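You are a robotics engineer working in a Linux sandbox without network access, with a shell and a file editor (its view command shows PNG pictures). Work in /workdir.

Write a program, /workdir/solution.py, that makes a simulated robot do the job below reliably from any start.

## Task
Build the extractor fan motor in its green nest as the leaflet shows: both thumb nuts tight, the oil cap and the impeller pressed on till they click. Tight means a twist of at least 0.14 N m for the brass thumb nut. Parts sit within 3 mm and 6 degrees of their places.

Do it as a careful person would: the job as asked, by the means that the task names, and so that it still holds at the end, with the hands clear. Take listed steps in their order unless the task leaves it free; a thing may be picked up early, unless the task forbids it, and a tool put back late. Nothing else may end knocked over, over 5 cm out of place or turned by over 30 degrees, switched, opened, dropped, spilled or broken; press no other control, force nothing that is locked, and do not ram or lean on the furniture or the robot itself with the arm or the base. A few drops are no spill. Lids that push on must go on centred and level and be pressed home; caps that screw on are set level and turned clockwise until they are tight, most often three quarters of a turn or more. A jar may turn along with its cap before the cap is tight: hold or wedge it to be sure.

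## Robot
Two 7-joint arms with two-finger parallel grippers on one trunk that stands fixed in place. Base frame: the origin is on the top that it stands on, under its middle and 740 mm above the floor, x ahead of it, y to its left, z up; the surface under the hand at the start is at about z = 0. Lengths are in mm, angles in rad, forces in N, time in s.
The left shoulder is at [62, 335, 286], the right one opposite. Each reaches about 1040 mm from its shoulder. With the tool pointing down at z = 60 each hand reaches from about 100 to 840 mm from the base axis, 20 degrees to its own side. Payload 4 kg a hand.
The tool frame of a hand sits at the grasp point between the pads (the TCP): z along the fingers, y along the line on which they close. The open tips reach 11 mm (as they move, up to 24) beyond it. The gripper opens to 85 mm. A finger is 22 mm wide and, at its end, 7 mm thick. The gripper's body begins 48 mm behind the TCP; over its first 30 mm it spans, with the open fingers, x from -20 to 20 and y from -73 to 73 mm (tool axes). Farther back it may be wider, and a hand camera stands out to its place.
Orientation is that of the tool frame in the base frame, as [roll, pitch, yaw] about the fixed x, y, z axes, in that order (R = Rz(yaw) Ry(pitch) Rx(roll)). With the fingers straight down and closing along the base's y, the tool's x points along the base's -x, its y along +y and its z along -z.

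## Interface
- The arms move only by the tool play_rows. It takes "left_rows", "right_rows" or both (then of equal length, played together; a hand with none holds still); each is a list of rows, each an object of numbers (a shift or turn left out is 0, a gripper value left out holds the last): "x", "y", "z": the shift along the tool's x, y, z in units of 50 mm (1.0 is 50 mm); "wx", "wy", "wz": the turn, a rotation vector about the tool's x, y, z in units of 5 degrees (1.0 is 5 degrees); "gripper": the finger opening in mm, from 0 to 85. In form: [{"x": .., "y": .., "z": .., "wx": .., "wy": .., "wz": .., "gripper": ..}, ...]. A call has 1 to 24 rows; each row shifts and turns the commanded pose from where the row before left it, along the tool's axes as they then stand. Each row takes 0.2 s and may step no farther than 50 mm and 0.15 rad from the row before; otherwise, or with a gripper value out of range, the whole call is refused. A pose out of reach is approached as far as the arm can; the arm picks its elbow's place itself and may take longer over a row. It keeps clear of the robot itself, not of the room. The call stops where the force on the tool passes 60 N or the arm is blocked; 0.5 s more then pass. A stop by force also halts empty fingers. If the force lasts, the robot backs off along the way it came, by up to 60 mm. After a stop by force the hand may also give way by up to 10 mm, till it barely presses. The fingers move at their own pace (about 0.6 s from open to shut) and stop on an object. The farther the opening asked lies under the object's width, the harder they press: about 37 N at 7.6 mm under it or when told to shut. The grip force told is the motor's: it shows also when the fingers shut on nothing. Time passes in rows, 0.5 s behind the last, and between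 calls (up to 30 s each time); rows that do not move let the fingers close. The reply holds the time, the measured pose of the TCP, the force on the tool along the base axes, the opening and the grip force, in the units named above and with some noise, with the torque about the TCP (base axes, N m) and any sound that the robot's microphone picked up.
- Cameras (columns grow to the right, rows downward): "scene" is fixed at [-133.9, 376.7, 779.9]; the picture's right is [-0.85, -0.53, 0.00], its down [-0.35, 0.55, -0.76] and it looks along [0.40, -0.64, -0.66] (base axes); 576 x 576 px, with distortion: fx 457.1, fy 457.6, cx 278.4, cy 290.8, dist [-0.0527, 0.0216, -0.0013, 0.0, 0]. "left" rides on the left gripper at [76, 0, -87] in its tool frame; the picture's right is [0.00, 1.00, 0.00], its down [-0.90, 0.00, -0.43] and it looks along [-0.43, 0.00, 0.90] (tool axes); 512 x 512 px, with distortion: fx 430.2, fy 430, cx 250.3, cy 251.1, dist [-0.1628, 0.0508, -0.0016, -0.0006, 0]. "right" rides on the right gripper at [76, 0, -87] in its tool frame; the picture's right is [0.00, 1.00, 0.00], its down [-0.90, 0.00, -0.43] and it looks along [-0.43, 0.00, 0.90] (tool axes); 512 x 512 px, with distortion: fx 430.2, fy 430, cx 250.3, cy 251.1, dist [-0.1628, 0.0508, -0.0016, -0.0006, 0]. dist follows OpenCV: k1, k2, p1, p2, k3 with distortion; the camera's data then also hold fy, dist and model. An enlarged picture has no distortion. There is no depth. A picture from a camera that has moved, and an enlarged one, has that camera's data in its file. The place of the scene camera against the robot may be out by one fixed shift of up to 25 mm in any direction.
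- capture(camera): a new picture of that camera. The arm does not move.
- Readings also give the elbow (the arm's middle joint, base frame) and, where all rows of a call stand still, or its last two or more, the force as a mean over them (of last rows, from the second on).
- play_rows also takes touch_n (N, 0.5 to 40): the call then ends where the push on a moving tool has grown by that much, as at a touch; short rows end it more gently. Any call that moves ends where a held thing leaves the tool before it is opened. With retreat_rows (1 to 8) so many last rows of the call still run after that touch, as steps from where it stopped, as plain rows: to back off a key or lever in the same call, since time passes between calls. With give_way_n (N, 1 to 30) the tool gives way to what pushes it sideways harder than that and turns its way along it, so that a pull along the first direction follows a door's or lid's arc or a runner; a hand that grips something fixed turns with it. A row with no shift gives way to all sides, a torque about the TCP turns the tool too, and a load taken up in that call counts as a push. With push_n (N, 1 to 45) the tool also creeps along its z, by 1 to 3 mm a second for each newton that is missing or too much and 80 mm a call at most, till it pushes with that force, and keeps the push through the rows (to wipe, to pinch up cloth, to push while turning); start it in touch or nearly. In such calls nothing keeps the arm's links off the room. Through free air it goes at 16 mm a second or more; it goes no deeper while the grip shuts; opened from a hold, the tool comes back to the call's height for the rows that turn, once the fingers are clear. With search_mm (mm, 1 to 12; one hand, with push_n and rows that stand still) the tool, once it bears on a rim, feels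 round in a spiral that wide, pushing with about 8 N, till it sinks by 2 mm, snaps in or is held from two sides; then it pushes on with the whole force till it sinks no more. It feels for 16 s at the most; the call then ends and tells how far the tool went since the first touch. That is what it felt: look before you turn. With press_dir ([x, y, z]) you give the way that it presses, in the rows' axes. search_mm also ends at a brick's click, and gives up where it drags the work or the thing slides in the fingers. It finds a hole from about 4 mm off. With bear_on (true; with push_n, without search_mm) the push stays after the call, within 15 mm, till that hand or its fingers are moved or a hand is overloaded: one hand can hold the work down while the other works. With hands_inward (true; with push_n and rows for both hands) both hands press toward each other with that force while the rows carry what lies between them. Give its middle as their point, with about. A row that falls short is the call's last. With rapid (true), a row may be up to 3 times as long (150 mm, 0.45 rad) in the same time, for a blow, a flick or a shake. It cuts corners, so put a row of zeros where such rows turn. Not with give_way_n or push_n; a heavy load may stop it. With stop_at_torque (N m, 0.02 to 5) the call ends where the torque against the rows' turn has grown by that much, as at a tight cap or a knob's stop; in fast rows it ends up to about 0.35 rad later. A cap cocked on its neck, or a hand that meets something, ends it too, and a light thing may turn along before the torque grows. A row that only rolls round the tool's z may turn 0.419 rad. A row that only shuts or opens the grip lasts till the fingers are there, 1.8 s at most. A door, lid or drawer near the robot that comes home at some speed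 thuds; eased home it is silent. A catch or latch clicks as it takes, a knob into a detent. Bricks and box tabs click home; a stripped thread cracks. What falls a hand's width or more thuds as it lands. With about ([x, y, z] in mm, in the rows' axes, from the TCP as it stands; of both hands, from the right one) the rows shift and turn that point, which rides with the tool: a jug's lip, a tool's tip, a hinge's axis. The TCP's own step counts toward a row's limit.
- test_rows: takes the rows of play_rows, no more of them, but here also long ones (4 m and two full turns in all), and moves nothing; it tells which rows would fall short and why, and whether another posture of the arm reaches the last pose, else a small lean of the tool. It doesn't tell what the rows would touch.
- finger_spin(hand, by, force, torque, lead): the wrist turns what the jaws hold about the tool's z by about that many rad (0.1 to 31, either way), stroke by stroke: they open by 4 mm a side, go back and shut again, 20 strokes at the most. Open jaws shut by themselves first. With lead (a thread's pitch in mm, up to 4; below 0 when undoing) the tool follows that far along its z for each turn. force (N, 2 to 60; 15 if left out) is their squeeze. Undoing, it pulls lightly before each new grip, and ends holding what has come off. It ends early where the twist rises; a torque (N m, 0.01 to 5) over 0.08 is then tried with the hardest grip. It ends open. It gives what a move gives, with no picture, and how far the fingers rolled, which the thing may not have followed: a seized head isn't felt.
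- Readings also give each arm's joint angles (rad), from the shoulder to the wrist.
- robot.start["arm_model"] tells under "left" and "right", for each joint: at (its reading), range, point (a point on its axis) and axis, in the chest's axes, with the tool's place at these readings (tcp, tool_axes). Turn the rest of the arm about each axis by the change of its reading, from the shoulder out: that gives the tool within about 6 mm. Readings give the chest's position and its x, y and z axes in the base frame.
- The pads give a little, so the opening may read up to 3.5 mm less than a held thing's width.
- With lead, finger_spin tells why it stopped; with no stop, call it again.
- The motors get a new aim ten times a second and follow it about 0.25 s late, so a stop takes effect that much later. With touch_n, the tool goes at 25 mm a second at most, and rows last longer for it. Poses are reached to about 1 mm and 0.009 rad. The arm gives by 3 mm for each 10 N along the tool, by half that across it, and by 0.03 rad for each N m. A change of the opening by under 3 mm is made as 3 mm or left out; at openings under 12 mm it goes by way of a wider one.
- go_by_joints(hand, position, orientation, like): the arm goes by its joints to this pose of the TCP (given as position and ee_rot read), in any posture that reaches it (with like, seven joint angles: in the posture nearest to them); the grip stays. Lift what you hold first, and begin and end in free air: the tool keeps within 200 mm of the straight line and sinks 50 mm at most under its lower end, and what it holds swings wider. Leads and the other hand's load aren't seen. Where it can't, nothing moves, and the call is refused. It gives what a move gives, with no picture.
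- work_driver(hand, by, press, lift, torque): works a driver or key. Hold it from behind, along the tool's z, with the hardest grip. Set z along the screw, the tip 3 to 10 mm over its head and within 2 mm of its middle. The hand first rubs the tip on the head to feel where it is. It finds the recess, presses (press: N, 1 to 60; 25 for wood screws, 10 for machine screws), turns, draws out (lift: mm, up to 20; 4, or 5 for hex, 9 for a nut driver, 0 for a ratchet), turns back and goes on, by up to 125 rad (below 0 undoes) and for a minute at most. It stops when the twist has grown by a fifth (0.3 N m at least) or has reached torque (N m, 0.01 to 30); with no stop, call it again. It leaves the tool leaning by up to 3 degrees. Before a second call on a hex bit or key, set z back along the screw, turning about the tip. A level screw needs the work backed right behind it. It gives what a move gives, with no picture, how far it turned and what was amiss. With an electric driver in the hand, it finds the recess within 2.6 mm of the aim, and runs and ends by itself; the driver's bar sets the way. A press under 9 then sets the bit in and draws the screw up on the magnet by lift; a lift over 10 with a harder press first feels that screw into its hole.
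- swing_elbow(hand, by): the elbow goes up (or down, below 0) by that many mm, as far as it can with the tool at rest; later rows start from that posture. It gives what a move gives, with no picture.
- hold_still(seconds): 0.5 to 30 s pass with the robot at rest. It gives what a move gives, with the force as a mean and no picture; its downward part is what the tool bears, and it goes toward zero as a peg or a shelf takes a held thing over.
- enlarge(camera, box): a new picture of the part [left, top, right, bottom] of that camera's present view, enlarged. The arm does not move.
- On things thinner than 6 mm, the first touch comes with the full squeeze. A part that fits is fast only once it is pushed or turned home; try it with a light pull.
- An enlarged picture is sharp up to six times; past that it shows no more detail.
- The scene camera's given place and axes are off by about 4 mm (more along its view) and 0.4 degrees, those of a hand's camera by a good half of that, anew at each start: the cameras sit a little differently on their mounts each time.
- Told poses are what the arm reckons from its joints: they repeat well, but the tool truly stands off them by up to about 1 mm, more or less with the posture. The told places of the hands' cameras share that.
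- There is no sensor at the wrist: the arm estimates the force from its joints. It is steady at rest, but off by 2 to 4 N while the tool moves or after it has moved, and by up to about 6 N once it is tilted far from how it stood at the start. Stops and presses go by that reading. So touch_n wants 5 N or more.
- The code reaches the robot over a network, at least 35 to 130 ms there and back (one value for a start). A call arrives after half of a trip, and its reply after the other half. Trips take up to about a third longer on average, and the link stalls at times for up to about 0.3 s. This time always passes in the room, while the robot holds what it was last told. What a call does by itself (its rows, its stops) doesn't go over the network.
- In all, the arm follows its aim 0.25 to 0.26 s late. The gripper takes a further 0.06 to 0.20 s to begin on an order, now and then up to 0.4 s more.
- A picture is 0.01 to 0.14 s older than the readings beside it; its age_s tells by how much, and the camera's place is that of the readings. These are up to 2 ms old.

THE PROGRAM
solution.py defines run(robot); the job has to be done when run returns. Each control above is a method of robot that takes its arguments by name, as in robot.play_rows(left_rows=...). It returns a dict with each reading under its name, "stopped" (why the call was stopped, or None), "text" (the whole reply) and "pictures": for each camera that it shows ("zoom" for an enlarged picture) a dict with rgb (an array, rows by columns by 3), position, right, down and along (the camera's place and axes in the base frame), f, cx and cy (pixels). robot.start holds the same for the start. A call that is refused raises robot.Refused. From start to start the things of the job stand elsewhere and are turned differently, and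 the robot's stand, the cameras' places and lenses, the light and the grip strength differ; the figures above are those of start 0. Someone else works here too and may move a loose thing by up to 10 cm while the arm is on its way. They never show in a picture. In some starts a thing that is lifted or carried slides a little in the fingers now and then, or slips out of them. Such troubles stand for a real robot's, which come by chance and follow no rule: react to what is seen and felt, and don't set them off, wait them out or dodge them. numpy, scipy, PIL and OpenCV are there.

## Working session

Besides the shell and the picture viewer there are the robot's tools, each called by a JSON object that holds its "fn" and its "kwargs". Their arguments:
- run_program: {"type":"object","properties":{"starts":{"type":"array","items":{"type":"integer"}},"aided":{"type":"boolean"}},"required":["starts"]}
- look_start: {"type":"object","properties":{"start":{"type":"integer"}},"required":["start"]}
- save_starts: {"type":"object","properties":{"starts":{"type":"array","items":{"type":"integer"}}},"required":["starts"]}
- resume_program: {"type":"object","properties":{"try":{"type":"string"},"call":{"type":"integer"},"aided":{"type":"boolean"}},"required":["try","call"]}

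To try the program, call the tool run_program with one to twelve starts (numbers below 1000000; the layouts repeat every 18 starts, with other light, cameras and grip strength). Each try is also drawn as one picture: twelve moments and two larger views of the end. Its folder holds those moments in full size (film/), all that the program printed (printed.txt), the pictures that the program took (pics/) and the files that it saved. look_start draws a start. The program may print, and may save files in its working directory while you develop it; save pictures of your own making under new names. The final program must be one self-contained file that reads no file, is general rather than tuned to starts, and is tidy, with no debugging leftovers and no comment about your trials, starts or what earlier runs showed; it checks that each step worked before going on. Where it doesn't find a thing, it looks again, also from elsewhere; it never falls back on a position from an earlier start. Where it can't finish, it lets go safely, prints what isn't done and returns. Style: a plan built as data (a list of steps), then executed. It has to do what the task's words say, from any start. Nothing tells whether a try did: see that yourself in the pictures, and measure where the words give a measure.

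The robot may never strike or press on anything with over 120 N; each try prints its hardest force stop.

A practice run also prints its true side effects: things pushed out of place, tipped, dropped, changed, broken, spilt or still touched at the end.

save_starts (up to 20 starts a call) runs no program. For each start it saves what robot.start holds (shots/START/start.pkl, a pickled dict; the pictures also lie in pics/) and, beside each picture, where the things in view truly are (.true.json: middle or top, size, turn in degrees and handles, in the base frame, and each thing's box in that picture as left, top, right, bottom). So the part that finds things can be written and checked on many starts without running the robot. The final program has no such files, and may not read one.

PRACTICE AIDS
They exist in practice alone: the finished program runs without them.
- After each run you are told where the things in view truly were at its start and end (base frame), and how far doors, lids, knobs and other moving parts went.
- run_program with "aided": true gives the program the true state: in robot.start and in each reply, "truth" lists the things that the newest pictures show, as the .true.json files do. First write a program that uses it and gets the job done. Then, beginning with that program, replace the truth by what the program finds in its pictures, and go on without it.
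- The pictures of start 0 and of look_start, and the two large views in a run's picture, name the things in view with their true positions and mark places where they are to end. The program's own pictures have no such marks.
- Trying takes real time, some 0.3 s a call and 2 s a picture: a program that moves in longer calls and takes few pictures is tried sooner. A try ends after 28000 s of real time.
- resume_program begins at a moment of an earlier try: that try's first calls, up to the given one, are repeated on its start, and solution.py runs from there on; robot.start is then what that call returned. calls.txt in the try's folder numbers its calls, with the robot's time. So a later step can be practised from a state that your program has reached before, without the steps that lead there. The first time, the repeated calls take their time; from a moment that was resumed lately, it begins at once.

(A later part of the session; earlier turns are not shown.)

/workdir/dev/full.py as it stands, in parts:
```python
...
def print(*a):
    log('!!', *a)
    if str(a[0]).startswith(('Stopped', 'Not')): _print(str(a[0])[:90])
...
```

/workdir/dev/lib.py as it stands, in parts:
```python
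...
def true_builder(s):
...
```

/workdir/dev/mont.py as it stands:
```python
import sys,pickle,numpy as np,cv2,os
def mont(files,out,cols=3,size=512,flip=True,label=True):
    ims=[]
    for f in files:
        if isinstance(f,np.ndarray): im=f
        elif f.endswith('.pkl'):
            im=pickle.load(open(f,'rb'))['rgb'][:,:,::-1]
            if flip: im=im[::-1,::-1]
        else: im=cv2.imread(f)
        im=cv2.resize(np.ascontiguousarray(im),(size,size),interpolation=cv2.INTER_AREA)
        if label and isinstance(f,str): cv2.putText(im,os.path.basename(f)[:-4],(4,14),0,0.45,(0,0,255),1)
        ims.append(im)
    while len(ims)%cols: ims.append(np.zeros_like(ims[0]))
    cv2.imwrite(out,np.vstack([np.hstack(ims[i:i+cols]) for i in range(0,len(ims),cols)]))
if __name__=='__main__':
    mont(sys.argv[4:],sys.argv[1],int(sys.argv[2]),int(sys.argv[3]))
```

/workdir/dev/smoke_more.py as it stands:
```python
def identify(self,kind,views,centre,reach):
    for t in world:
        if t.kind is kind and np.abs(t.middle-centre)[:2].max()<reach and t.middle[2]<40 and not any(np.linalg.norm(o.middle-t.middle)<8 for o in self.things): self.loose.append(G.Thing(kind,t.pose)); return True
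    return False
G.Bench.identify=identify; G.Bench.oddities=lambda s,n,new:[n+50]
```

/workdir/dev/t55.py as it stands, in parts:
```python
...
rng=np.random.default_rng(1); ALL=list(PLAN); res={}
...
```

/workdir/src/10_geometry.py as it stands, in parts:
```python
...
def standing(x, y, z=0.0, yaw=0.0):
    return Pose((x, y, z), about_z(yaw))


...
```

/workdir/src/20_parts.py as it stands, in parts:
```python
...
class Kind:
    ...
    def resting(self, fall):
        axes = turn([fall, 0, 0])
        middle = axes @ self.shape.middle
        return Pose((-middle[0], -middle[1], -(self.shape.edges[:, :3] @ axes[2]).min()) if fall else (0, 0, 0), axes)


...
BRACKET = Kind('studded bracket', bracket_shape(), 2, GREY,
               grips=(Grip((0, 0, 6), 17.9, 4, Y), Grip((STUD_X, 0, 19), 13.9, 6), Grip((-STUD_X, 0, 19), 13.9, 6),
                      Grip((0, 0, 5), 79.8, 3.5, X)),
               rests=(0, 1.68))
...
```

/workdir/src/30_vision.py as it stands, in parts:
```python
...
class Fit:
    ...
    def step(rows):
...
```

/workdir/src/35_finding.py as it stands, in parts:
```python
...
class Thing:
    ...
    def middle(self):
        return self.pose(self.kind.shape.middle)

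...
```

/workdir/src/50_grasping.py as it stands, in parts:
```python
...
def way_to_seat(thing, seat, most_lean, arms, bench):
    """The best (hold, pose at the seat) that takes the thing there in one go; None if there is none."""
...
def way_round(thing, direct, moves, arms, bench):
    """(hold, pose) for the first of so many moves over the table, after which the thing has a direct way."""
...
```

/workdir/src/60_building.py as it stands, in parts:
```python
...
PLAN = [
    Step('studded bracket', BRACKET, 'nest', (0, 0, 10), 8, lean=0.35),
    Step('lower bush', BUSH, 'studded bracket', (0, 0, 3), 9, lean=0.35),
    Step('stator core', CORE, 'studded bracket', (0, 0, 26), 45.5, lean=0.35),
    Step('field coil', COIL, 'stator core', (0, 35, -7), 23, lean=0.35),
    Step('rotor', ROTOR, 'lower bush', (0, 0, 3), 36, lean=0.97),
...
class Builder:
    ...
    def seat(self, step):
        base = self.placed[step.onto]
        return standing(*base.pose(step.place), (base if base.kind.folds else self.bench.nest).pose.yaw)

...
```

```bash
cd /workdir && cat src/35_finding.py; cat dev/ev.sh dev/ev2.sh
```

```text
# ---------------------------------------------------------------- finding things on the table

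@dataclass(eq=False)
class Thing:
    """A doubtful thing needs a closer look before it is taken."""
    kind: Kind
    pose: Pose
    doubtful: bool = False

    @property
    def body(self):
        return self.kind.shape, self.pose

    @property
    def middle(self):
        return self.pose(self.kind.shape.middle)

    @property
    def cloud(self):
        return self.pose(self.kind.shape.cloud)

    def overlaps(self, other):
        """Whether the two would have to run through each other."""
        if np.linalg.norm(self.middle - other.middle) > 140:
            return False
        mine, theirs = self.cloud, other.cloud
        if other.kind is NEST:
            return other.kind.shape.holds(other.pose.inverse()(mine[mine[:, 2] > 10])).sum() > 0.05 * len(mine)
        outline = cv2.convexHull(theirs[:, :2].astype(np.float32))
        return cv2.pointPolygonTest(outline, tuple(self.middle[:2]), True) > (-8 if other.kind is self.kind else 0)

    def sunk_in(self, other):
        """The share of it that would lie inside the other."""
        return other.kind.shape.holds(other.pose.inverse()(self.cloud)).mean()

    def resembles(self, pose):
        """Whether a pose is much the same as its own."""
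        turned = self.pose.R.T @ pose.R
        angle = np.linalg.norm(turn_of(turned)) if self.kind.folds else math.acos(np.clip(turned[2, 2], -1, 1))
        return angle < 0.38 and np.linalg.norm(pose(self.kind.shape.middle) - self.middle) < 6

    def moved(self, move):
        """Its pose after a move about its own middle."""
        pivot = Pose(self.middle, self.pose.R)
        return pivot @ move @ pivot.inverse() @ self.pose

    @property
    def upended(self):
        return self.moved(Pose(R=about_y(math.pi)))

    def nudged(self):
        """Its pose shifted or turned a little, every way, and end for end."""
        axes = [*np.eye(3), *-np.eye(3)]
        nudges = [Pose(2.5 * axis) for axis in axes] + [Pose(R=turn(0.16 * axis)) for axis in axes]
        return [*map(self.moved, nudges), self.upended]

    def views_of(self, views, share=0.6):
        """The views, three at most, that show the most of it."""
        shown = [(view.shows(self.cloud[::5]).mean(), view) for view in views]
        return [view for part, view in sorted(shown, key=lambda pair: -pair[0])[:3] if part >= share]

    def has_its_colour(self, views):
        """Judged by the views together or, as metal may glare, by the darkest; None if they can't tell."""
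        colours = [colour for view in views if (colour := view.colour(*self.body)) is not None]
        if not colours:
            return None
        return any(self.kind.tint.matches(*colour) for colour in (np.median(colours, axis=0), min(colours, key=sum)))

    def right_way_round(self, views):
        """Its pose, or the pose half a turn on, whichever has the brass where the views show it."""
        def brassiness(pose):
            total = 0.0
            for view in views:
                pixels = view.project(pose(self.kind.brass)).astype(np.float32)[None]
                near = disc(math.ceil(1.2 / view.pixel_size(pose.p)))
                yellow = cv2.dilate(view.light[..., 0] - view.light[..., 2], near)
                total += cv2.remap(yellow, pixels, None, cv2.INTER_LINEAR, borderMode=cv2.BORDER_REPLICATE).sum()
            return total

        if self.kind.brass is None or self.pose.tilt > 0.3:
            return self.pose
        return max(self.pose, self.pose @ standing(0, 0, 0, math.pi), key=brassiness)


@lru_cache(maxsize=None)
def template(kind, fall):
    """Some of the level edges that show from above when the thing rests in that way: points and headings."""
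    rest, shape, found = kind.resting(fall), kind.shape, []
    for k in range(3):
        samples = shape.showing(rest.inverse()(about_z(0.4 + k * 2.1) @ [150, 0, 420]))
        found.append(np.hstack([rest(samples[:, :3]), samples[:, 3:] @ rest.R.T]))
    found = np.vstack(found)
    found = found[np.abs(found[:, 5]) < 0.6]
    found = found[np.random.default_rng(0).permutation(len(found))[:90]]
    return found[:, :3], np.arctan2(found[:, 4], found[:, 3])


class Plan:
    """A view's edges as if its camera looked straight down, less those of known bodies. Rows run along x."""

    def __init__(self, view, grain, blur, known=()):
        outline = np.array([view.ground(pixel * view.size)[:2] for pixel in np.ndindex(2, 2)])
        self.eye, self.grain, self.low, self.high = view.camera.p, grain, outline.min(0), outline.max(0)
        x, y = np.meshgrid(*(np.arange(a, b, grain) for a, b in zip(self.low, self.high)), indexing='ij')
        pixels = view.project(np.dstack([x, y, 0 * x])).astype(np.float32)
        light, wanted = (cv2.remap(image, pixels, None, cv2.INTER_LINEAR, borderMode=cv2.BORDER_REPLICATE)
                         for image in (view.light, view.unexplained(known)))
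        wanted *= ((pixels > 2) & (pixels < view.size - 3)).all(-1)
        field = np.dstack([edge_field(light), np.ones(x.shape, np.float32)]) * wanted[..., None]
        self.field = cv2.GaussianBlur(field, (0, 0), blur / grain)

    def at_height(self, z, origin, cell, cells):
        """The edges on a grid, if they all lay at that height; the third channel tells where the view counts."""
        scale = self.eye[2] / (self.eye[2] - z)
        shift = (self.eye[:2] + (origin - self.eye[:2]) * scale - self.low) / self.grain
        step = scale * cell / self.grain
        return cv2.warpAffine(self.field, np.array([[step, 0, shift[1]], [0, step, shift[0]]]), cells[::-1],
                              flags=cv2.INTER_LINEAR | cv2.WARP_INVERSE_MAP)


class Chart:
    """The plans of many views laid over each other, for finding things that rest on the table in known ways."""
    CELL, LEVEL, RIM = 1.5, 4.0, 64

    def __init__(self, views):
        self.views, self.plans, self.layers = views, [Plan(view, 0.75, 0.9) for view in views], {}
        corners = np.array([corner for plan in self.plans for corner in (plan.low, plan.high)])
        self.origin = corners.min(0) - self.RIM * self.CELL
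        self.cells = (np.ptp(corners, axis=0) / self.CELL).astype(int) + 2 * self.RIM

    def layer(self, level):
        if level not in self.layers:
            total = sum(plan.at_height(level * self.LEVEL, self.origin, self.CELL, self.cells) for plan in self.plans)
            self.layers[level] = [total[..., k] / np.maximum(total[..., 2], 1) for k in (0, 1)]
        return self.layers[level]

    def proposals(self, kind, fall, number=50):
        """The poses at which the thing's level edges lie best on the chart's."""
        points, headings = template(kind, fall)
        folds = kind.folds if fall in (0, OVER) else 1
        turns = math.ceil(2 * math.pi * np.linalg.norm(points[:, :2], axis=1).mean() / 3.5 / folds) if folds else 1
        yaws = np.arange(turns) * 2 * math.pi / max(folds, 1) / turns
        h, w = self.cells - 2 * self.RIM
        top, top_yaw = np.zeros((h, w), np.float32), np.zeros((h, w), np.float32)
        for yaw in yaws:
            total = np.zeros((h, w), np.float32)
            cells = np.round((points @ about_z(yaw).T) / [self.CELL, self.CELL, self.LEVEL]).astype(int)
            for (i, j, level), heading in zip(cells + [self.RIM, self.RIM, 0], 2 * (headings + yaw)):
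                for field, share in zip(self.layer(level), (math.cos(heading), -math.sin(heading))):
                    cv2.scaleAdd(field[i:i + h, j:j + w], share, total, total)
            top_yaw[total > top] = yaw
            top = np.maximum(top, total)
        peaks = np.argwhere((top == cv2.dilate(top, np.ones((9, 9), np.uint8))) & (top > 0.03 * len(points)))
        peaks = peaks[np.argsort(-top[tuple(peaks.T)])[:number]]
        return [standing(*(self.origin + (peak + self.RIM) * self.CELL), 0, top_yaw[tuple(peak)]) @ kind.resting(fall)
                for peak in peaks]


ASPECTS = all_round(180)


@lru_cache(maxsize=None)
def aspect(kind, index):
    """Some of the edge samples that show from one of the ASPECTS, about the middle, and how many there are in all."""
    samples = kind.shape.showing(kind.shape.middle + 450 * ASPECTS[index])
    chosen = samples[np.random.default_rng(0).permutation(len(samples))[:48]]
    return chosen[:, :3] - kind.shape.middle, chosen[:, 3:], len(samples)


def attitudes(kind):
    """Axes for all the ways in which a thing can be turned, some 15 degrees apart."""
    ups = [up for up in ASPECTS if up[2] > -0.15 or not kind.two_ended]
    if not kind.folds:
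        return [swing(UP, axis) for axis in ups]
    ups = [up for up in ups if math.atan2(up[1], up[0]) % (2 * math.pi) <= 2 * math.pi / kind.folds]
    return [about_z(k * math.pi / 12) @ swing(up, UP) for up in ups for k in range(24)]


def sweep(kind, views, known, centre, reach, highest):
    """Likely poses, in any attitude, of a thing within reach of a place and with its foot no higher than highest."""
    cell = max(0.8, kind.size / 48)
    n, rim = 2 * round(reach / cell) + 1, math.ceil(0.7 * kind.size / cell)
    origin = centre[:2] - (n // 2 + rim) * cell
    heights = np.arange(0, highest + kind.size / 2 + 5 * cell, 4 * cell)
    stacks = []
    for view in views:
        plan = Plan(view, 0.3, 0.8 * cell, known)
        stack = np.array([plan.at_height(z, origin, cell, (n + 2 * rim,) * 2)[..., :2] for z in heights])
        stack /= np.linalg.norm(stack, axis=-1, keepdims=True) + 0.3 / cell
        stacks.append(np.moveaxis(stack, -1, 0).copy())
    found = []
    for axes in attitudes(kind):
        foot = -((kind.shape.cloud - kind.shape.middle) @ axes[2]).min()
        first = round(foot / (4 * cell))
        levels = np.s_[first:first + 1 + math.ceil(highest / (4 * cell))]
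        total = np.zeros((len(heights[levels]), n, n), np.float32)
        for view, stack in zip(views, stacks):
            eye = view.camera.p - [*centre[:2], foot + highest / 2]
            points, directions, count = aspect(kind, int(np.argmax(ASPECTS @ (eye @ axes))))
            points, directions = points @ axes.T, directions @ axes.T
            cast = (points[:, :2] * eye[2] - eye[:2] * points[:, 2:]) / (eye[2] - points[:, 2:])
            headings = math.sqrt(count) * doubled(unit(directions[:, :2] * eye[2] - eye[:2] * directions[:, 2:]))
            for (i, j), heading in zip(np.round(cast / cell).astype(int) + rim, (headings * (1, -1)).tolist()):
                for field, share in zip(stack, heading):
                    total += share * field[levels, i:i + n, j:j + n]
        k, i, j = np.unravel_index(total.argmax(), total.shape)
        middle = np.array([*(origin + np.add((i, j), rim) * cell), foot + k * 4 * cell])
        found.append(Fit(Pose(middle - axes @ kind.shape.middle, axes), total.max()))
    return [seen.pose for seen in sorted(found, key=lambda seen: -seen.score)]


class Bench:
    """What is known of the table: the nest, the loose things, the parts built in and the open ground."""
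    CELL, ORIGIN, CELLS = 4.0, np.array([-200.0, -1000.0]), (280, 440)
    SURE, RANGE = 0.4, 380.0

    def __init__(self, posts):
        self.nest, self.loose, self.built, self.posts = None, [], [], posts
        self.used, self.spent, self.hunches = np.zeros((0, 2)), [], {kind: [] for kind in KINDS}
        self.open, self.first_open = np.zeros(self.CELLS, bool), None
        x, y = np.indices(self.CELLS) * self.CELL + self.ORIGIN[:, None, None]
        self.ground = np.dstack([x, y, 0 * x])
        self.heaps = np.zeros((0, 3))

    @property
    def fixed(self):
        return [self.nest] * bool(self.nest) + self.built

    @property
    def things(self):
        return self.fixed + self.loose

    def tallest_near(self, point):
        """The height of the tallest loose thing that may stand there by now."""
        return max([20] + [thing.cloud[:, 2].max() for thing in self.loose if apart(point, thing.middle) < 150])

    def on_table(self, point):
        """Whether a place lies before the robot, off its feet."""
        return point[0] > -20 and all(apart(point, (x, y)) > radius for x, y, radius in self.posts)

    def missing(self, kind):
        return kind.count - sum(thing.kind is kind for thing in self.things)

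    def check(self, thing, views):
        """How well the views show the thing near its pose, and the better pose."""
        views = thing.views_of(views)
        if not views or not thing.has_its_colour(views):
            return Fit(thing.pose, 0.0)
        covers = [other.body for other in self.things if other is not thing and apart(other.middle, thing.middle) < 100]
        upright = thing.pose.tilt < 0.03
        return fit(thing.kind.shape, thing.right_way_round(views), views,
                   (3, 3, 0.5 if upright else 2), 0.002 if upright else 0.1, 0.1, covers)

    def update(self, views):
        """Forgets the things that the views no longer show, and looks in them for those not known."""
        self.loose = [thing for thing in self.loose
                      if not thing.views_of(views, 1.0) or self.check(thing, views).score > 0.8 * self.SURE]
        chart = Chart(views)
        for kind in KINDS:
            self.find(chart, kind, [0], self.SURE + 0.12)
        for kind in KINDS:
            self.find(chart, kind, sorted({0, *kind.rests}), self.SURE)
        self.map_ground(views)

    def find(self, chart, kind, falls, least):
        """Takes in the best matches for the things of this kind that are still missing; weaker ones are hunches."""
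        def room_for(thing):
            return self.on_table(thing.middle) and not any(thing.overlaps(other) for other in self.things)

        def merit(seen):
            far = self.nest is not None and np.linalg.norm(seen.pose.p - self.nest.middle) > self.RANGE
            afloat = abs(seen.pose(kind.shape.cloud)[:, 2].min()) > 4.5
            return seen.score - 0.08 * (seen.pose.tilt > 0.1) - 0.1 * (int(far) + int(afloat))

        found, self.hunches[kind] = [], []
        for fall in falls if self.missing(kind) else ():
            hopefuls = (Thing(kind, pose) for pose in chart.proposals(kind, fall))
            fits = (self.check(thing, chart.views) for thing in hopefuls if room_for(thing))
            found += itertools.islice((seen for seen in fits if seen.score > 0), 3 + 2 * kind.count)
        for seen in sorted(found, key=merit, reverse=True):
            thing = Thing(kind, seen.pose, self.first_open is not None or seen.pose.tilt > 0.1 or merit(seen) < 0.45)
            if merit(seen) < 0.2 or not (self.missing(kind) and room_for(thing)):
                continue
            if merit(seen) < least:
                self.hunches[kind].append(thing.middle)
                continue
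            if kind is NEST:
                self.nest = thing
            else:
                self.loose.append(thing)
            self.used = np.vstack([self.used, thing.middle[:2]])

    def identify(self, kind, views, centre, reach):
        """Takes in the thing of that kind that the views show near a place, in any attitude; tells if there is one."""
        near = [thing for thing in self.things if apart(thing.middle, centre) < reach + 130]
        known = [thing.body for thing in near]
        beneath = [thing.cloud[:, 2].max() for thing in self.fixed
                   if np.linalg.norm((thing.cloud - centre)[:, :2], axis=1).min() < reach]

        def settled(poses, rough):
            fits = [fit(kind.shape, pose, views, 4.0, 0.2, 0.2, known, rough=rough) for pose in poses]
            return [seen for seen in fits if possible(Thing(kind, seen.pose))]

        def possible(thing):
            sunk = sum(thing.sunk_in(other) for other in near)
            return self.on_table(thing.middle) and thing.cloud[:, 2].min() > -4 and sunk < 0.08

        hopefuls = []
        for pose in sweep(kind, views, known, centre, reach, max(beneath, default=0)):
            if len(hopefuls) < 30 and not any(thing.resembles(pose) for thing in hopefuls):
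                hopefuls.append(Thing(kind, pose))
        found = settled([thing.pose for thing in hopefuls], True)
        if not found:
            return False
        for _ in range(2):
            seen = max(found, key=lambda seen: seen.evidence)
            if seen.score > 0.25:
                found += settled(Thing(kind, seen.pose).nudged(), False)
        seen = max(found, key=lambda seen: seen.evidence)
        thing = Thing(kind, seen.pose)
        coloured = thing.has_its_colour(views)
        amid_clutter = coloured is None and all(apart(thing.middle, other.middle) > 0.6 * other.kind.size
                                                for other in near)
        if amid_clutter or seen.score < self.SURE + 0.15 * (coloured is False):
            return False
        self.loose.append(thing)
        self.open_under(thing)
        return True

    def map_ground(self, views):
        """Ground is open where some view shows it plain, or a known thing on it."""
        covered, plain = np.zeros(self.CELLS, bool), np.zeros(self.CELLS, bool)
        for view in views:
            busy = view.sharp.copy()
            for thing in self.things:
                if view.shows(thing.middle, -150):
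                    busy[cv2.dilate(view.silhouette(*thing.body), disc(13)) > 0] = 0
            busy = cv2.morphologyEx(busy, cv2.MORPH_CLOSE, disc(24))
            shown = view.shows(self.ground)
            i, j = view.project(self.ground[shown]).astype(int).T
            covered |= shown
            plain[shown] |= busy[j, i] == 0
        self.open[covered] = plain[covered]
        if self.first_open is None:
            self.first_open = self.open.copy()
        self.pile_heaps()

    def cells_of(self, points):
        """The (column, row) in the map of the ground under each point."""
        return np.round((points[:, :2] - self.ORIGIN) / self.CELL).astype(np.int32)[:, ::-1]

    def open_under(self, thing):
        under = cv2.fillConvexPoly(np.zeros(self.CELLS, np.uint8), cv2.convexHull(self.cells_of(thing.cloud)), 1)
        rim = 12 + 0.3 * thing.cloud[:, 2].max()
        self.open |= cv2.dilate(under, disc(round(rim / self.CELL))) > 0
        self.pile_heaps()

    def pile_heaps(self):
        """Takes the ground that is not open for steep heaps."""
        unknown = cv2.morphologyEx((~self.open).astype(np.uint8), cv2.MORPH_OPEN, np.ones((3, 3), np.uint8))
        _, patches, sizes, _ = cv2.connectedComponentsWithStats(1 - unknown)
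        unknown[sizes[patches, cv2.CC_STAT_AREA] < 1500] = 1
        depth = cv2.distanceTransform(unknown, cv2.DIST_L2, 5) * self.CELL
        tops = (self.ground + np.clip(1.6 * depth, 22, 290)[..., None] * UP)[::2, ::2]
        self.heaps = tops[(depth[::2, ::2] > 0) & (depth[::2, ::2] < 220)]

    def oddities(self, near, new):
        """The places round the nest where something small and unknown stands, or has newly come; the nearest first."""
        odd = ~self.open & (self.first_open if new else True)
        _, _, sizes, middles = cv2.connectedComponentsWithStats(odd.astype(np.uint8))
        sides = sizes[:, [cv2.CC_STAT_WIDTH, cv2.CC_STAT_HEIGHT]] * self.CELL
        small = middles[(sides.min(1) > self.CELL) & (sides.max(1) < 130)]
        places = [np.append(middle[::-1] * self.CELL + self.ORIGIN, 0) for middle in small]
        places = [place for place in places if self.on_table(place) and apart(place, self.nest.middle) < self.RANGE]
        return sorted(places, key=lambda place: np.linalg.norm(place - near))

    def obstacles(self, near, reach=330.0, without=None):
        """Points on whatever stands within reach of a place."""
        ring = np.array([(math.cos(a), math.sin(a), z) for a in np.arange(0, 6.28, 0.15) for z in range(10, 400, 15)])
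        points = np.vstack([self.heaps] + [ring * (radius, radius, 1) + (x, y, 0) for x, y, radius in self.posts]
                           + [thing.cloud for thing in self.things if thing is not without])
        return points[np.linalg.norm(points[:, :2] - near[:2], axis=1) < reach]

    def free_spots(self, near, without):
        """Places with bare table around them, in the area where the parts lie; the roomy and near ones first.

        Spots that are spent have been tried for the part in hand.
        """
        taken = np.zeros(self.CELLS, np.uint8)
        cells = self.cells_of(self.obstacles(near, 1e4, without))[:, ::-1]
        taken[tuple(np.clip(cells, 0, np.subtract(self.CELLS, 1)).T)] = 1
        room = cv2.distanceTransform(1 - taken, cv2.DIST_L2, 5) * self.CELL
        area = cv2.convexHull(self.cells_of(self.used))
        room *= cv2.fillConvexPoly(np.zeros(self.CELLS, np.uint8), area, 1) * self.open
        merit = (np.minimum(room, 75) - 0.06 * np.linalg.norm(self.ground - near, axis=2))[::5, ::5]
        cells = np.argwhere(room[::5, ::5] > 25)
        spots = [self.ground[5 * i, 5 * j] for i, j in cells[np.argsort(-merit[tuple(cells.T)])]]
        return [spot for spot in spots if all(apart(spot, other) > 30 for other in self.spent)]
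#!/bin/bash
# ev.sh RUN : the events of each start of a run
for d in /workdir/runs/$1_start*; do echo "== ${d##*_}: $(grep 'grip force' $d/log.txt | tail -1) $(grep -o '\[[0-9]*s\]' $d/log.txt | tail -1)"; grep -E '^!!|truth|hand at|in place|update: new \[|Error|heard: [^s]' $d/log.txt | uniq | cut -c1-${2:-170} | awk '!s[$0]++'; done
#!/bin/bash
# ev2.sh RUN_startN [from] : a short story of one try
grep -vE '^  fit|False.*true \[\] |^!!.*forced drop|   truth|^search|gap|hover|grip force|checkpoint|hand at|^confirm|^inspect|^recover|changed by as much|^   spin|^screw|^press|^   press|heard: s' /workdir/runs/$1/log.txt | sed -E 's/\.0//g; s/ +/ /g; s/\), \(\[.*\)\] true/) true/; s/^ confirm ([a-z ]*) ([0-9.]+) .*/ OK \1 \2/' | cut -c1-${3:-130} | awk '!s[$0]++' | tail -n +${2:-1}
```

```bash
cd /workdir && cat dev/smoke.py; ls -la tmp/smoke | head; uptime; ps aux --sort=-%cpu | head -5
```

```text
"""Runs solution.py against a kinematic mock whose vision is faked: catches Python errors in the logic. smoke.py LAYOUT SEED [DROP]"""
import sys,os,runpy,types
sys.path.insert(0,'/workdir/dev'); import lib
from lib import np,Rotation,turn,load,math
os.makedirs('/workdir/tmp/smoke',exist_ok=True); os.chdir('/workdir/tmp/smoke')
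G=types.ModuleType('sol'); sys.modules['sol']=G; exec(compile(open('/workdir/solution.py').read(),'solution.py','exec'),G.__dict__)
s=int(sys.argv[1]); rng=np.random.default_rng(int(sys.argv[2])); DROP=float(sys.argv[3]) if len(sys.argv)>3 else 0.0
T=lib.true_builder(s).bench; K={k.name:k for k in G.KINDS}; B=[None]; world=[G.Thing(K[t.kind.name],G.Pose(t.pose.p,t.pose.R)) for t in T.loose]
class R:
    class Refused(Exception): pass
    def __init__(r):
        r.start=load(f'/workdir/shots/{s%18}/start.pkl'); r.s={k:v for k,v in r.start.items() if k not in('pictures','arm_model')}; r.held=None; r.s['text']=''
    def tool(r,h): return G.Pose(r.s[h+'_position'],Rotation.from_euler('xyz',r.s[h+'_ee_rot']).as_matrix())
    def play_rows(r,left_rows=None,right_rows=None,**o):
        h,rows=('left',left_rows) if left_rows else ('right',right_rows); P=r.tool(h); out={'stopped':None}; assert 1<=len(rows)<=24
        for w in rows:
            d=np.array([w.get(k,0) for k in 'xyz'])*50; q=np.radians([5*w.get(k,0) for k in('wx','wy','wz')]); assert np.linalg.norm(d)<=50.01 and np.linalg.norm(q)<(.419 if not q[:2].any() and not d.any() else .15)
            P=P@G.Pose(d,turn(q))
            if r.held: r.held[0].pose=P@r.held[1]
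            if 'gripper' in w:
                g=w['gripper']; r.held=None; r.s[h+'_grip_width']=g
                c=[(np.linalg.norm(P.inverse()(t.pose(gr.point))-[0,0,G.tip_reach(gr.width)-gr.bite])+abs(g-gr.shut),t,gr) for t in world for gr in t.kind.grips if g<gr.width-1 and (abs(P.R[:,1]@t.pose.R[:,2])<.4 if gr.across is None else abs(P.R[:,1]@t.pose.R@gr.across)>.9)]
                c=min(c,key=lambda x:x[0],default=(99,))
                if c[0]<14: _,t,gr=c; r.held=(t,P.inverse()@t.pose); r.s[h+'_grip_width']=gr.width-.3; r.g=g
            if r.held and not o and np.linalg.norm(d)>1 and rng.random()<DROP:
                t=r.held[0]; t.pose=G.standing(*(t.middle[:2] if np.linalg.norm((t.middle-T.nest.middle)[:2])>110 else B[0].bench.free_spots(t.middle,None)[0][:2]),0,rng.uniform(0,6))@t.kind.resting(rng.choice(t.kind.rests)*(t.kind is not G.IMPELLER)); r.held=None; r.s[h+'_grip_width']=r.g; out['stopped']='            the held thing left'; break
        if 'touch_n' in o and r.held: P=P.raised(3 if r.held[0].pose.p[2]>5 else 1); r.held[0].pose=P@r.held[1]
        if o.get('push_n',0)>(15 if rng.random()<.5 else 20): out['heard']='snap'
        r.s[h+'_position']=list(P.p); r.s[h+'_ee_rot']=list(Rotation.from_matrix(P.R).as_euler('xyz'))
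        if B[0]: a=[a for a in B[0].arms if a.side==h][0]; j=list(r.s[h+'_joint angles']); j[2]=0; j[6]=-a.outward*a.posture(P)[5]; r.s[h+'_joint angles']=j
        return {**r.s,**out}
    def enlarge(r,camera,box):
        c=r.tool(camera)@lib.CAM0; return {'pictures':{'zoom':dict(rgb=np.zeros((512,512,3),np.uint8),position=c.p,right=c.R[:,0],down=c.R[:,1],along=c.R[:,2],f=430,cx=256,cy=256)}}
    def hold_still(r,seconds): return dict(r.s)
    def go_by_joints(r,hand,position,orientation,like):
        r.s[hand+'_position']=position; r.s[hand+'_ee_rot']=orientation; r.s[hand+'_joint angles']=like; return {**r.s,'stopped':None}
    def swing_elbow(r,hand,by): return dict(r.s)
    def finger_spin(r,hand,**k): return {**r.s,'stopped':'            the twist rose'}
def fit(bodies,pose,views,*a,**k):
    shape=bodies if isinstance(bodies,G.Shape) else bodies[0][0]
    if shape in(G.NEST.shape,G.SHAFT_END) or not any(shape is k.shape for k in G.KINDS) or not isinstance(bodies,G.Shape) and len(bodies)>1: return G.Fit(pose,.8)
    near=[t for t in world if t.kind.shape is shape and np.linalg.norm(t.middle-pose(shape.middle))<10]
    return G.Fit(pose,.8 if near else .1)
def update(self,views):
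    self.nest=self.nest or G.Thing(G.NEST,G.Pose(T.nest.pose.p,T.nest.pose.R)); self.open,self.heaps,self.used=T.open,T.heaps,T.used
    self.loose=[G.Thing(t.kind,t.pose) for t in world if t.middle[2]<12 or np.linalg.norm((t.middle-T.nest.middle)[:2])>60]
G.fit=fit; G.Bench.update=update; G.Thing.has_its_colour=lambda *a:True; G.Arm.calibrate=lambda s:True
init=G.Builder.__init__
def __init__(self,robot): init(self,robot); B[0]=self
G.Builder.__init__=__init__
if 'checkpoint' in G.__dict__: G.checkpoint=lambda *a:None
if 'LAST' in G.__dict__: G.LAST=13
if os.path.exists('/workdir/dev/smoke_more.py'): exec(open('/workdir/dev/smoke_more.py').read())
G.run(R())
if os.path.exists('log.txt'): os.system('grep -A14 "Traceback" log.txt | tail -14; grep "!!" log.txt | cut -c1-110 | tail -8')
total 12
drwxr-xr-x 2 agent agent 4096 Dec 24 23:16 .
drwxr-xr-x 3 agent agent 4096 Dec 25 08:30 ..
-rw-r--r-- 1 agent agent  971 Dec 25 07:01 log.txt
 08:42:04 up 11:56,  0 users,  load average: 0.93, 1.01, 1.13
USER       PID %CPU %MEM    VSZ   RSS TTY      STAT START   TIME COMMAND
root         1  0.5  0.3  67232 14444 ?        S<Ll Dec24   3:52 /process_api --firecracker-init --addr 0.0.0.0:2024 --max-ws-buffer-size 32768 --block-local-connections --log-vsock-port 5002 --control-vsock-port 5001 --listen-vsock-port 2024 --tcp-readiness-only --auth-required
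root      1244  0.3  0.0      0     0 ?        I    Dec24   2:45 [kdamond.0]
root        43  0.0  0.0      0     0 ?        SN   Dec24   0:07 [khugepaged]
```

```bash
cd /workdir && cat tmp/dry_old1.txt tmp/dry_old2.txt | cut -c1-420; cat dev/lib.py; cat dev/t56.py
```

```text
0  brac:r0 bush:r0 core:r0 coil:r35>r0 roto:r0 spac:r0 brac:r18 nut:l0 nut:r0 bush:r0 ring:r0 cap:l0 impe:r0
1  brac:r10* bush:r0 core:r10 coil:r0 roto:r0 spac:r26>r0 brac:r0 nut:l0 nut:r35>r0 bush:r18>r0 ring:r35>r0 cap:r0 impe:r0
2  brac:l18* bush:r0 core:r0 coil:l0 roto:r0 spac:r0 brac:r0 nut:r0 nut:r18>r0 bush:r0 ring:r0 cap:r10>r0 impe:r0
3  brac:r0* bush:r10 core:r0 coil:r35>l0 roto:r0 spac:r0 brac:r35>r0 nut:r0 nut:r26>r0 bush:r0 ring:r0 cap:r0 impe:r0
4  brac:l10* bush:r0 core:r0 coil:l0 roto:r0 spac:l0 brac:r0* nut:r0 nut:r18>r0 bush:r0 ring:r0 cap:r0 impe:r0
5  brac:r0* bush:r0 core:r18* coil:r0 roto:r0 spac:r0 brac:r0 nut:r55>r0 nut:r10>r0 bush:r10>r0 ring:r0 cap:r26>r0 impe:r0
6  brac:r0 bush:l10 core:r0 coil:r26>r0 roto:r0 spac:r10>r0 brac:r0 nut:r0 nut:r0 bush:r35>r0 ring:r0 cap:r35>r0 impe:r0
7  brac:r0 bush:l10 core:r0 coil:r0 roto:r0 spac:r0 brac:r10 nut:r0 nut:l0 bush:r35>r0 ring:r0 cap:FAIL(list index out of range) impe:r0
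8  brac:r0 bush:r0 core:r35>r0 coil:r0 roto:r0 spac:r0 brac:r18 nut:r0 nut:r0 bush:r0 ring:r0 cap:r0 impe:r0
9  brac:r35*>r0 bush:r0 core:r0 coil:l0 roto:r10 spac:l0 brac:r0 nut:r0 nut:r35>r0 bush:r0 ring:r0 cap:r18>r0 impe:r0
10  brac:r18* bush:r0 core:r0 coil:r0 roto:r0 spac:r0 brac:r0 nut:r0 nut:r0 bush:r26>r0 ring:r10>r0 cap:r0 impe:r0
11  brac:FAIL(list index out of range) bush:r0 core:r18 coil:r0>r0 roto:r0 spac:r0 brac:l18 nut:r0 nut:r10>r0 bush:FAIL(list index out of range) ring:r35>r0 cap:r0 impe:r0
12  brac:r0* bush:r0 core:r0 coil:r0 roto:r0 spac:r10>r0 brac:l18* nut:l0 nut:r0 bush:r0 ring:l0 cap:r0 impe:r0
13  brac:r10* bush:r0 core:r0 coil:r0 roto:r0 spac:r0 brac:r0 nut:r26>r0 nut:r10>r0 bush:r0 ring:r35>r0 cap:r26>r0 impe:r0
14  brac:r18* bush:r0 core:r0 coil:r0 roto:r10 spac:l0 brac:l10 nut:r0 nut:r0 bush:r0 ring:r0 cap:r0 impe:r0
15  brac:r0 bush:l0 core:l18 coil:r0 roto:r0 spac:r0 brac:l18 nut:r0 nut:r0 bush:r0 ring:r0 cap:r18>r0 impe:r0
16  brac:r0 bush:r0 core:r35>r0 coil:r10>r0 roto:r0 spac:r0 brac:r0 nut:r0 nut:r0 bush:r0 ring:r0 cap:r26>r0 impe:r0
17  brac:r0 bush:r0 core:r0 coil:r0 roto:r0 spac:r0 brac:r18 nut:r0 nut:r18>r0 bush:r10>r0 ring:r0 cap:r35>r0 impe:r0
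import sys,pickle,json,glob,time,os
for _f in sorted(glob.glob('/workdir/src/*.py')): exec(compile(open(_f).read(),_f,'exec'))
from mont import mont
np.set_printoptions(precision=2,suppress=True,linewidth=200)
def load(f): return pickle.load(open(f,'rb'))
def over(view,bodies,covers=(),z=1,col=(255,0,255),im=None):
    if im is None: im=cv2.resize(np.ascontiguousarray(view.rgb[:,:,::-1]),None,fx=z,fy=z,interpolation=cv2.INTER_CUBIC)
    pts,_=view.visible(bodies,covers)
    for u in (view.project(pts)+.5)*z-.5:
        i,j=int(round(u[0])),int(round(u[1])); im[j:j+1+(z>1),i:i+1+(z>1)]=col
    return im
def pic(path):
    d=json.load(open(path.replace('.png','.json'))); d={k:(np.array(v) if isinstance(v,list) else v) for k,v in d.items()}
    d['rgb']=cv2.imread(path)[:,:,::-1].copy(); return d
CAM0=Pose([76,0,-87],np.array([[0,1,0],[-0.9022,0,-0.4313],[-0.4313,0,0.9022]]).T)
def bright(im,g=.6): return (255*(im/255.)**g).astype(np.uint8)
def kept(f):
    d=load(f); v=View(dict(rgb=d['rgb'],position=d['p'],right=d['R'][:,0],down=d['R'][:,1],along=d['R'][:,2],f=d['f'],cx=d['c'][0],cy=d['c'][1]))
    if 'tool' in d: v.tool=Pose(*d['tool']); v.covers=[(fingers_shape(round(d['w'],1)),v.tool)]
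    v.more=d; return v
NAMES={'studded bracket':BRACKET,'bronze bush':BUSH,'stator core':CORE,'field coil':COIL,'small cage rotor':ROTOR,'shaft spacer':SPACER,'bridge bracket':BRIDGE,'felt oil ring':FELT,'brass thumb nut':NUT,'oil cap':CAP,'impeller':IMPELLER,'rotor block':BLOCK}
def truth(s):
    out=[]
    for f in glob.glob(f'/workdir/shots/{s%18}/pics/*.true.json'):
        for t in json.load(open(f))['things']:
            if t['name'] in NAMES and not any(np.linalg.norm(np.subtract(t['centre'],c))<3 for _,c in out): out.append((NAMES[t['name']],np.array(t['centre'])))
    b={0:(470,-105),1:(470,-105),8:(470,-105),9:(470,-105),15:(470,-105),5:(520,-355),10:(470,-505),11:(470,-305)}.get(s%18,(520,-255) if s%18 in(6,7,13,16) else (520,-155))
    return out+[(NEST,np.array([b[0]-144+12.5,b[1]-51,17]))]
def survey(s):
    d=sorted(glob.glob(f'/workdir/runs/*_start{s}/sv0.pkl'))[-1][:-7]
    return [kept(f) for f in sorted(glob.glob(d+'sv*.pkl'))]
def draw_bench(B):
    im=np.where(cv2.morphologyEx((~B.open).astype(np.uint8),cv2.MORPH_OPEN,np.ones((3,3),np.uint8))[...,None]==0,220,90).astype(np.uint8).repeat(3,2); im=cv2.resize(im,None,fx=3,fy=3,interpolation=cv2.INTER_NEAREST)
    for t in B.things:
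        c=((t.cloud[:,:2]-B.ORIGIN)/B.CELL*3+1).astype(int); im[c[:,0],c[:,1]]=(0,0,255) if t.pose.tilt<.2 else (255,0,0)
    return np.ascontiguousarray(im[::-1,::-1][90:780,350:1250])
def compare(B,s):
    T=truth(s); out=[]
    for t in B.things:
        d=min([np.linalg.norm((t.middle-c)[:2]) for k,c in T if k is t.kind]+[999])
        if 6<d<300 or t.pose.tilt>.2: out.append(f'ODD {t.kind.name} {t.middle.round()} tilt {t.pose.tilt:.2f} d={d:.0f}')
    return out+[f'missing {k.name}' for k in KINDS if B.missing(k)]
class Mock:
    def __init__(s,n): s.start=load(f'/workdir/shots/{n%18}/start.pkl')
def builder(s,views=None):
    b=Builder(Mock(s)); f=f'/workdir/tmp/bench{s}.pkl'
    if views is None and os.path.exists(f):
        d=load(f); K={k.name:k for k in KINDS}; B=b.bench
        B.open,B.heaps,B.used=d['open'],d['heaps'],d['used']
        for n,p,R in d['things']:
            t=Thing(K[n],Pose(p,R))
            if K[n] is NEST: B.nest=t
            else: B.loose.append(t)
    else:
        B=b.bench; B.update(views or survey(s))
        pickle.dump(dict(open=B.open,heaps=B.heaps,used=B.used,things=[(t.kind.name,t.pose.p,t.pose.R) for t in B.things]),open(f,'wb'))
    b.placed['nest']=b.bench.nest
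    return b
def truth_full(s):
    out=[]
    for f in glob.glob(f'/workdir/shots/{s%18}/pics/*.true.json'):
        for t in json.load(open(f))['things']:
            if t['name'] in NAMES and not any(np.linalg.norm(np.subtract(t['centre'],o['centre']))<3 for o in out): out.append(t)
    return out
def true_builder(s):
    b=Builder(Mock(s)); B=b.bench
    for o in truth_full(s):
        k=NAMES[o['name']]; rest=k.resting(SIDE if o['tilt']>45 else 0); P=standing(0,0,0,math.radians(o['yaw']))@rest
        P=P.shifted([*(np.array(o['centre'])-P(k.shape.middle))[:2],0]); B.loose.append(Thing(k,P))
    c=[c for k,c in truth(s) if k is NEST][0]
    B.nest=Thing(NEST,standing(c[0]-12.5,c[1],0,-math.pi/2)); b.placed['nest']=B.nest
    B.used=np.array([t.middle[:2] for t in B.things])
    g=B.ground; B.open=(g[...,0]>-20)&(g[...,0]<c[0]+225)&(g[...,1]<160)&(abs(g[...,1]-(c[1]-250))>8)
    unknown=(~B.open).astype(np.uint8); depth=cv2.distanceTransform(unknown,cv2.DIST_L2,5)*B.CELL
    tops=(g+np.clip(1.6*depth,22,290)[...,None]*UP)[::2,::2]; B.heaps=tops[(depth[::2,::2]>0)&(depth[::2,::2]<220)]
    return b
def dry_run(b,verbose=True):
    out=[]
    def pick(thing,hold):
        b.bench.loose.remove(thing); b.hold=hold; out.append(f'{hold.arm.side[0]}{math.degrees(hold.lean):.0f}'+('' if hold.grip is hold.kind.grips[0] else '*'))
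    def lay_down(pose):
        b.bench.loose.append(Thing(b.hold.kind,pose)); b.hold=None; out.append('>')
    def drag(thing):
        way=way_to_drag(thing,b.arms,b.bench,0)
        if way is None: raise Trouble('no drag')
        thing.pose=thing.pose.shifted(.75*way[2]); out.append('DRAG')
    b.pick,b.lay_down,b.drag=pick,lay_down,drag
    def locate(kind): return [t for t in b.bench.loose if t.kind is kind]
    b.locate=locate
    for step in PLAN:
        out.append(' '+step.name.split()[-1][:4]+':'); t0=time.time()
        try: seat=b.fetch(step)
        except (Trouble,IndexError) as e: out.append(f'FAIL({e})'); seat=b.seat(step)
        if time.time()-t0>4: out.append(f'({time.time()-t0:.0f}s)')
        t=Thing(step.kind,b.seat(step)); b.bench.built.append(t); b.placed[step.name]=t; b.hold=None
    return ''.join(out)
def state(path):
    names={}
    for k in KINDS:
        names[('kind',k.name)]=k
        for i,x in enumerate(k.grips): names[('grip',k.name,i)]=x
    for s in PLAN: names[('step',s.name)]=s
    class U(pickle.Unpickler):
        def persistent_load(self,k): return globals()[k[1]] if k[0]=='class' else names.get(k)
    b=U(open(path,'rb')).load(); b.bench.ground=Bench([]).ground; return b
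from lib import *
s=int(sys.argv[1]); rng=np.random.default_rng(int(sys.argv[2])); step=PLAN[0]
b=true_builder(s); B=b.bench; t=next(t for t in B.loose if t.kind is BRACKET); arm=b.arms[0]
t.pose=standing(*t.middle[:2],0,rng.uniform(0,6.28))@BRACKET.resting(1.68)
W=ways_to_pick(t,b.arms,B); print('spots',[p[:2].tolist() for p in B.free_spots(t.middle,t)[:48:6]])
for hold,pose in list(itertools.islice(ways_to_lay(t,[h for _,h in W],B,[1.68]),18)):
    t.pose=pose; V=ways_to_pick(t,b.arms,B); H=[h for _,h in V if h.lean<1.05]
    L=list(itertools.islice(ways_to_lay(t,[h for _,h in V],B,[0]),36))
    print(pose.p.round(),'axis',pose.R[:,2].round(1),{(h.arm.side[0],BRACKET.grips.index(h.grip),round(math.degrees(h.lean))) for h in H},len(L))
    for h in H[:1]:
        sp=B.free_spots(t.middle,t)[0]; P=list(rest_poses(h,0,sp)); print('    rest poses',len(P),'z',P and P[0].p[2],'reach',sum(h.arm.reaches(h.tool_for(p)) for p in P),'low',P and (lowest(h.tool_for(P[0]),BODY),lowest(h.tool_for(P[0]),finger_blocks(79.8,83.8))))
```

```bash
cd /workdir/dev && cat > t57.py <<'E'
from lib import *
import cProfile,pstats
s=int(sys.argv[1]); rng=np.random.default_rng(int(sys.argv[2])); step=PLAN[0]
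b=true_builder(s); B=b.bench; t=next(t for t in B.loose if t.kind is BRACKET)
t.pose=standing(*t.middle[:2],0,rng.uniform(0,6.28))@BRACKET.resting(1.68)
direct=lambda thing: way_to_seat(thing,b.seat(step),step.lean,b.arms,B)
pr=cProfile.Profile(); pr.enable()
for m in (1,2):
    t0=time.time(); w=way_round(t,direct,m,b.arms,B); print(m,w is not None,time.time()-t0,flush=True)
pr.disable(); pstats.Stats(pr).sort_stats('cumtime').print_stats(16)
E
OMP_NUM_THREADS=1 timeout 400 python3 t57.py 0 1 | cut -c1-150
```

```text
1 False 0.8945169448852539
2 False 20.179222583770752
         17769186 function calls (17769112 primitive calls) in 21.074 seconds

   Ordered by: cumulative time
   List reduced from 241 to 16 due to restriction <16>

   ncalls  tottime  percall  cumtime  percall filename:lineno(function)
     20/2    0.003    0.000   21.074   10.537 /workdir/src/50_grasping.py:191(way_round)
       20    0.145    0.007   19.108    0.955 /workdir/src/50_grasping.py:109(ways_to_pick)
    15678    2.162    0.000    9.732    0.001 /workdir/src/50_grasping.py:9(clearance)
    55914    0.287    0.000    8.014    0.000 /workdir/src/40_arm.py:141(reaches)
    58558    0.529    0.000    7.554    0.000 /workdir/src/40_arm.py:113(posture)
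    55914    0.221    0.000    7.456    0.000 /workdir/src/40_arm.py:132(angles)
     8669    0.035    0.000    7.355    0.001 /workdir/src/50_grasping.py:71(room)
   767136    6.902    0.000    6.902    0.000 {method 'reduce' of 'numpy.ufunc' objects}
   167266    0.057    0.000    5.356    0.000 {method 'max' of 'numpy.ndarray' objects}
    60734    0.320    0.000    3.779    0.000 /workdir/src/10_geometry.py:34(swing)
    58558    0.741    0.000    3.179    0.000 /workdir/src/10_geometry.py:20(turn_of)
       39    0.079    0.002    1.962    0.050 /workdir/src/50_grasping.py:174(ways_to_lay)
```

```bash
cd /workdir/dev && cat ed.py && cat drops.py && cat full.py && cat mk.sh && wc -l dbg.py && cat e13.py
```

```text
def sub(p,a,b):
    p='/workdir/'+p; s=open(p).read(); assert a in s,(p,a); open(p,'w').write(s.replace(a,b,1))
def between(p,a,b,new):
    p='/workdir/'+p; s=open(p).read(); i=s.index(a); j=s.index(b,i) if b else len(s); open(p,'w').write(s[:i]+new+s[j:])
GEO,PARTS,VIS,FIND,ARM,GRASP,BUILD=['src/'+n+'.py' for n in('10_geometry','20_parts','30_vision','35_finding','40_arm','50_grasping','60_building')]

# ---- forced drops
_D = {'rate': 0.6, 'armed': False, 'done': set()}
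_insert, _play = Builder.insert, Arm.play
def insert(self, step, seat):
    rng = _D.setdefault('rng', np.random.default_rng(int(self.arms[0].lens.rgb.sum())))
    _D['armed'] = step.name not in _D['done'] and rng.random() < _D['rate'] and self.hold
    _D['done'].add(step.name)
    return _insert(self, step, seat)
def play(self, rows, **options):
    hold, rng = _D['armed'], _D.get('rng')
    if not hold or options: return _play(self, rows, **options)
    _D['armed'] = False
    k = min(max(0, len(rows) - 3), int(rng.random() * 1.15 * len(rows)))
    rows = [dict(r) for r in rows[:k + 3]]; rows[max(0, k - 1)]['gripper'] = min(85.0, hold.grip.width + 8)
    _play(self, rows)
    r = _play(self, [{'gripper': float(hold.grip.shut)}])
    log('   forced drop', k, len(rows))
    return {**r, 'stopped': 'forced drop'}
Builder.insert, Arm.play = insert, play

# ---- development main
LAST = 13
_carry = Builder.carry_out
def carry_out(self, step):
    _truth['t0'] = time.time(); checkpoint(self, step.name)
    try: _carry(self, step)
    except Trouble: raise
    except Exception:
        import traceback; log(traceback.format_exc()); _print('CRASH'); raise
Builder.carry_out = carry_out
_print = print
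def print(*a):
    log('!!', *a)
    if str(a[0]).startswith(('Stopped', 'Not')): _print(str(a[0])[:90])
_send = Arm.send
def send(self, control, **k):
    if time.time() - _truth.get('t0', time.time()) > 620 or time.time() - _t0 > 2500: raise RuntimeError('out of time')
    r = _send(self, control, **k)
    if control == 'enlarge':
        _truth['now'] = r.get('truth') or []
        for t in _truth['now']: _truth.setdefault('all', []).append(t)
    if control == 'play_rows' and r[self.side + '_gripper_force'] > _truth.get('grip', 0) + 3 and r[self.side + '_grip_width'] > 8:
        _truth['grip'] = r[self.side + '_gripper_force']; log('   grip force', _truth['grip'])
    return r
Arm.send = send
_recover = Builder.recover
def recover(self, step):
    checkpoint(self, 'recover ' + step.name); log('   hand at', self.active.tool.p)
    _truth['all'] = []
    try: return _recover(self, step)
    finally:
        seen = {(t['name'], *t['centre'], t['tilt']) for t in _truth['all'] if step.kind.name.split()[-1] in t['name'] and 'block' not in t['name']}
        if seen: log('   truth', seen)
Builder.recover = recover
_run = run
def run(robot):
    del PLAN[LAST:]
    try: _run(_Counted(robot))
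    except Exception:
        import traceback; log(traceback.format_exc()); _print('CRASH')
#!/bin/bash
# mk.sh extra.py : builds solution.py from src plus a development main
cd /workdir; cat src/*.py ${@/#/dev/} > solution.py; python3 -m py_compile solution.py && wc -l solution.py
124 dbg.py

# ---- resume at the impeller; then turn it out of true on purpose and see it turned back
def run(robot):
    b = restore(robot, '/workdir/runs/044_start407/state429.pkl')
    step = PLAN[-1]
    def true():
        b.active.picture([0, 0, 512, 512]); log('   TRUE', [(t['centre'], t['yaw'], t['tilt']) for t in _truth['now'] if 'impeller' in t['name']])
    try:
        b.carry_out(step); true()
        arm, grip = b.active, IMPELLER.grips[0]
        for angle in (0.07, -0.3, 0.6):
            thing = b.placed['impeller']; b.bench.built.remove(thing)
            tool = arm.upright(thing.pose(grip.point) + UP * (tip_reach(18) - grip.bite), arm.posture(arm.tool)[5])
            arm.go(tool.raised(20), opening=28); arm.go(tool, stride=6.0); arm.roll(angle, 15); arm.set_fingers(24); b.let_go(); true()
            t = time.time(); b.turn_back(step); log('   took', time.time() - t); true(); b.confirm(step, thing.pose)
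        b.stand_down()
    except Exception:
        import traceback; log(traceback.format_exc()); _print('CRASH')
```

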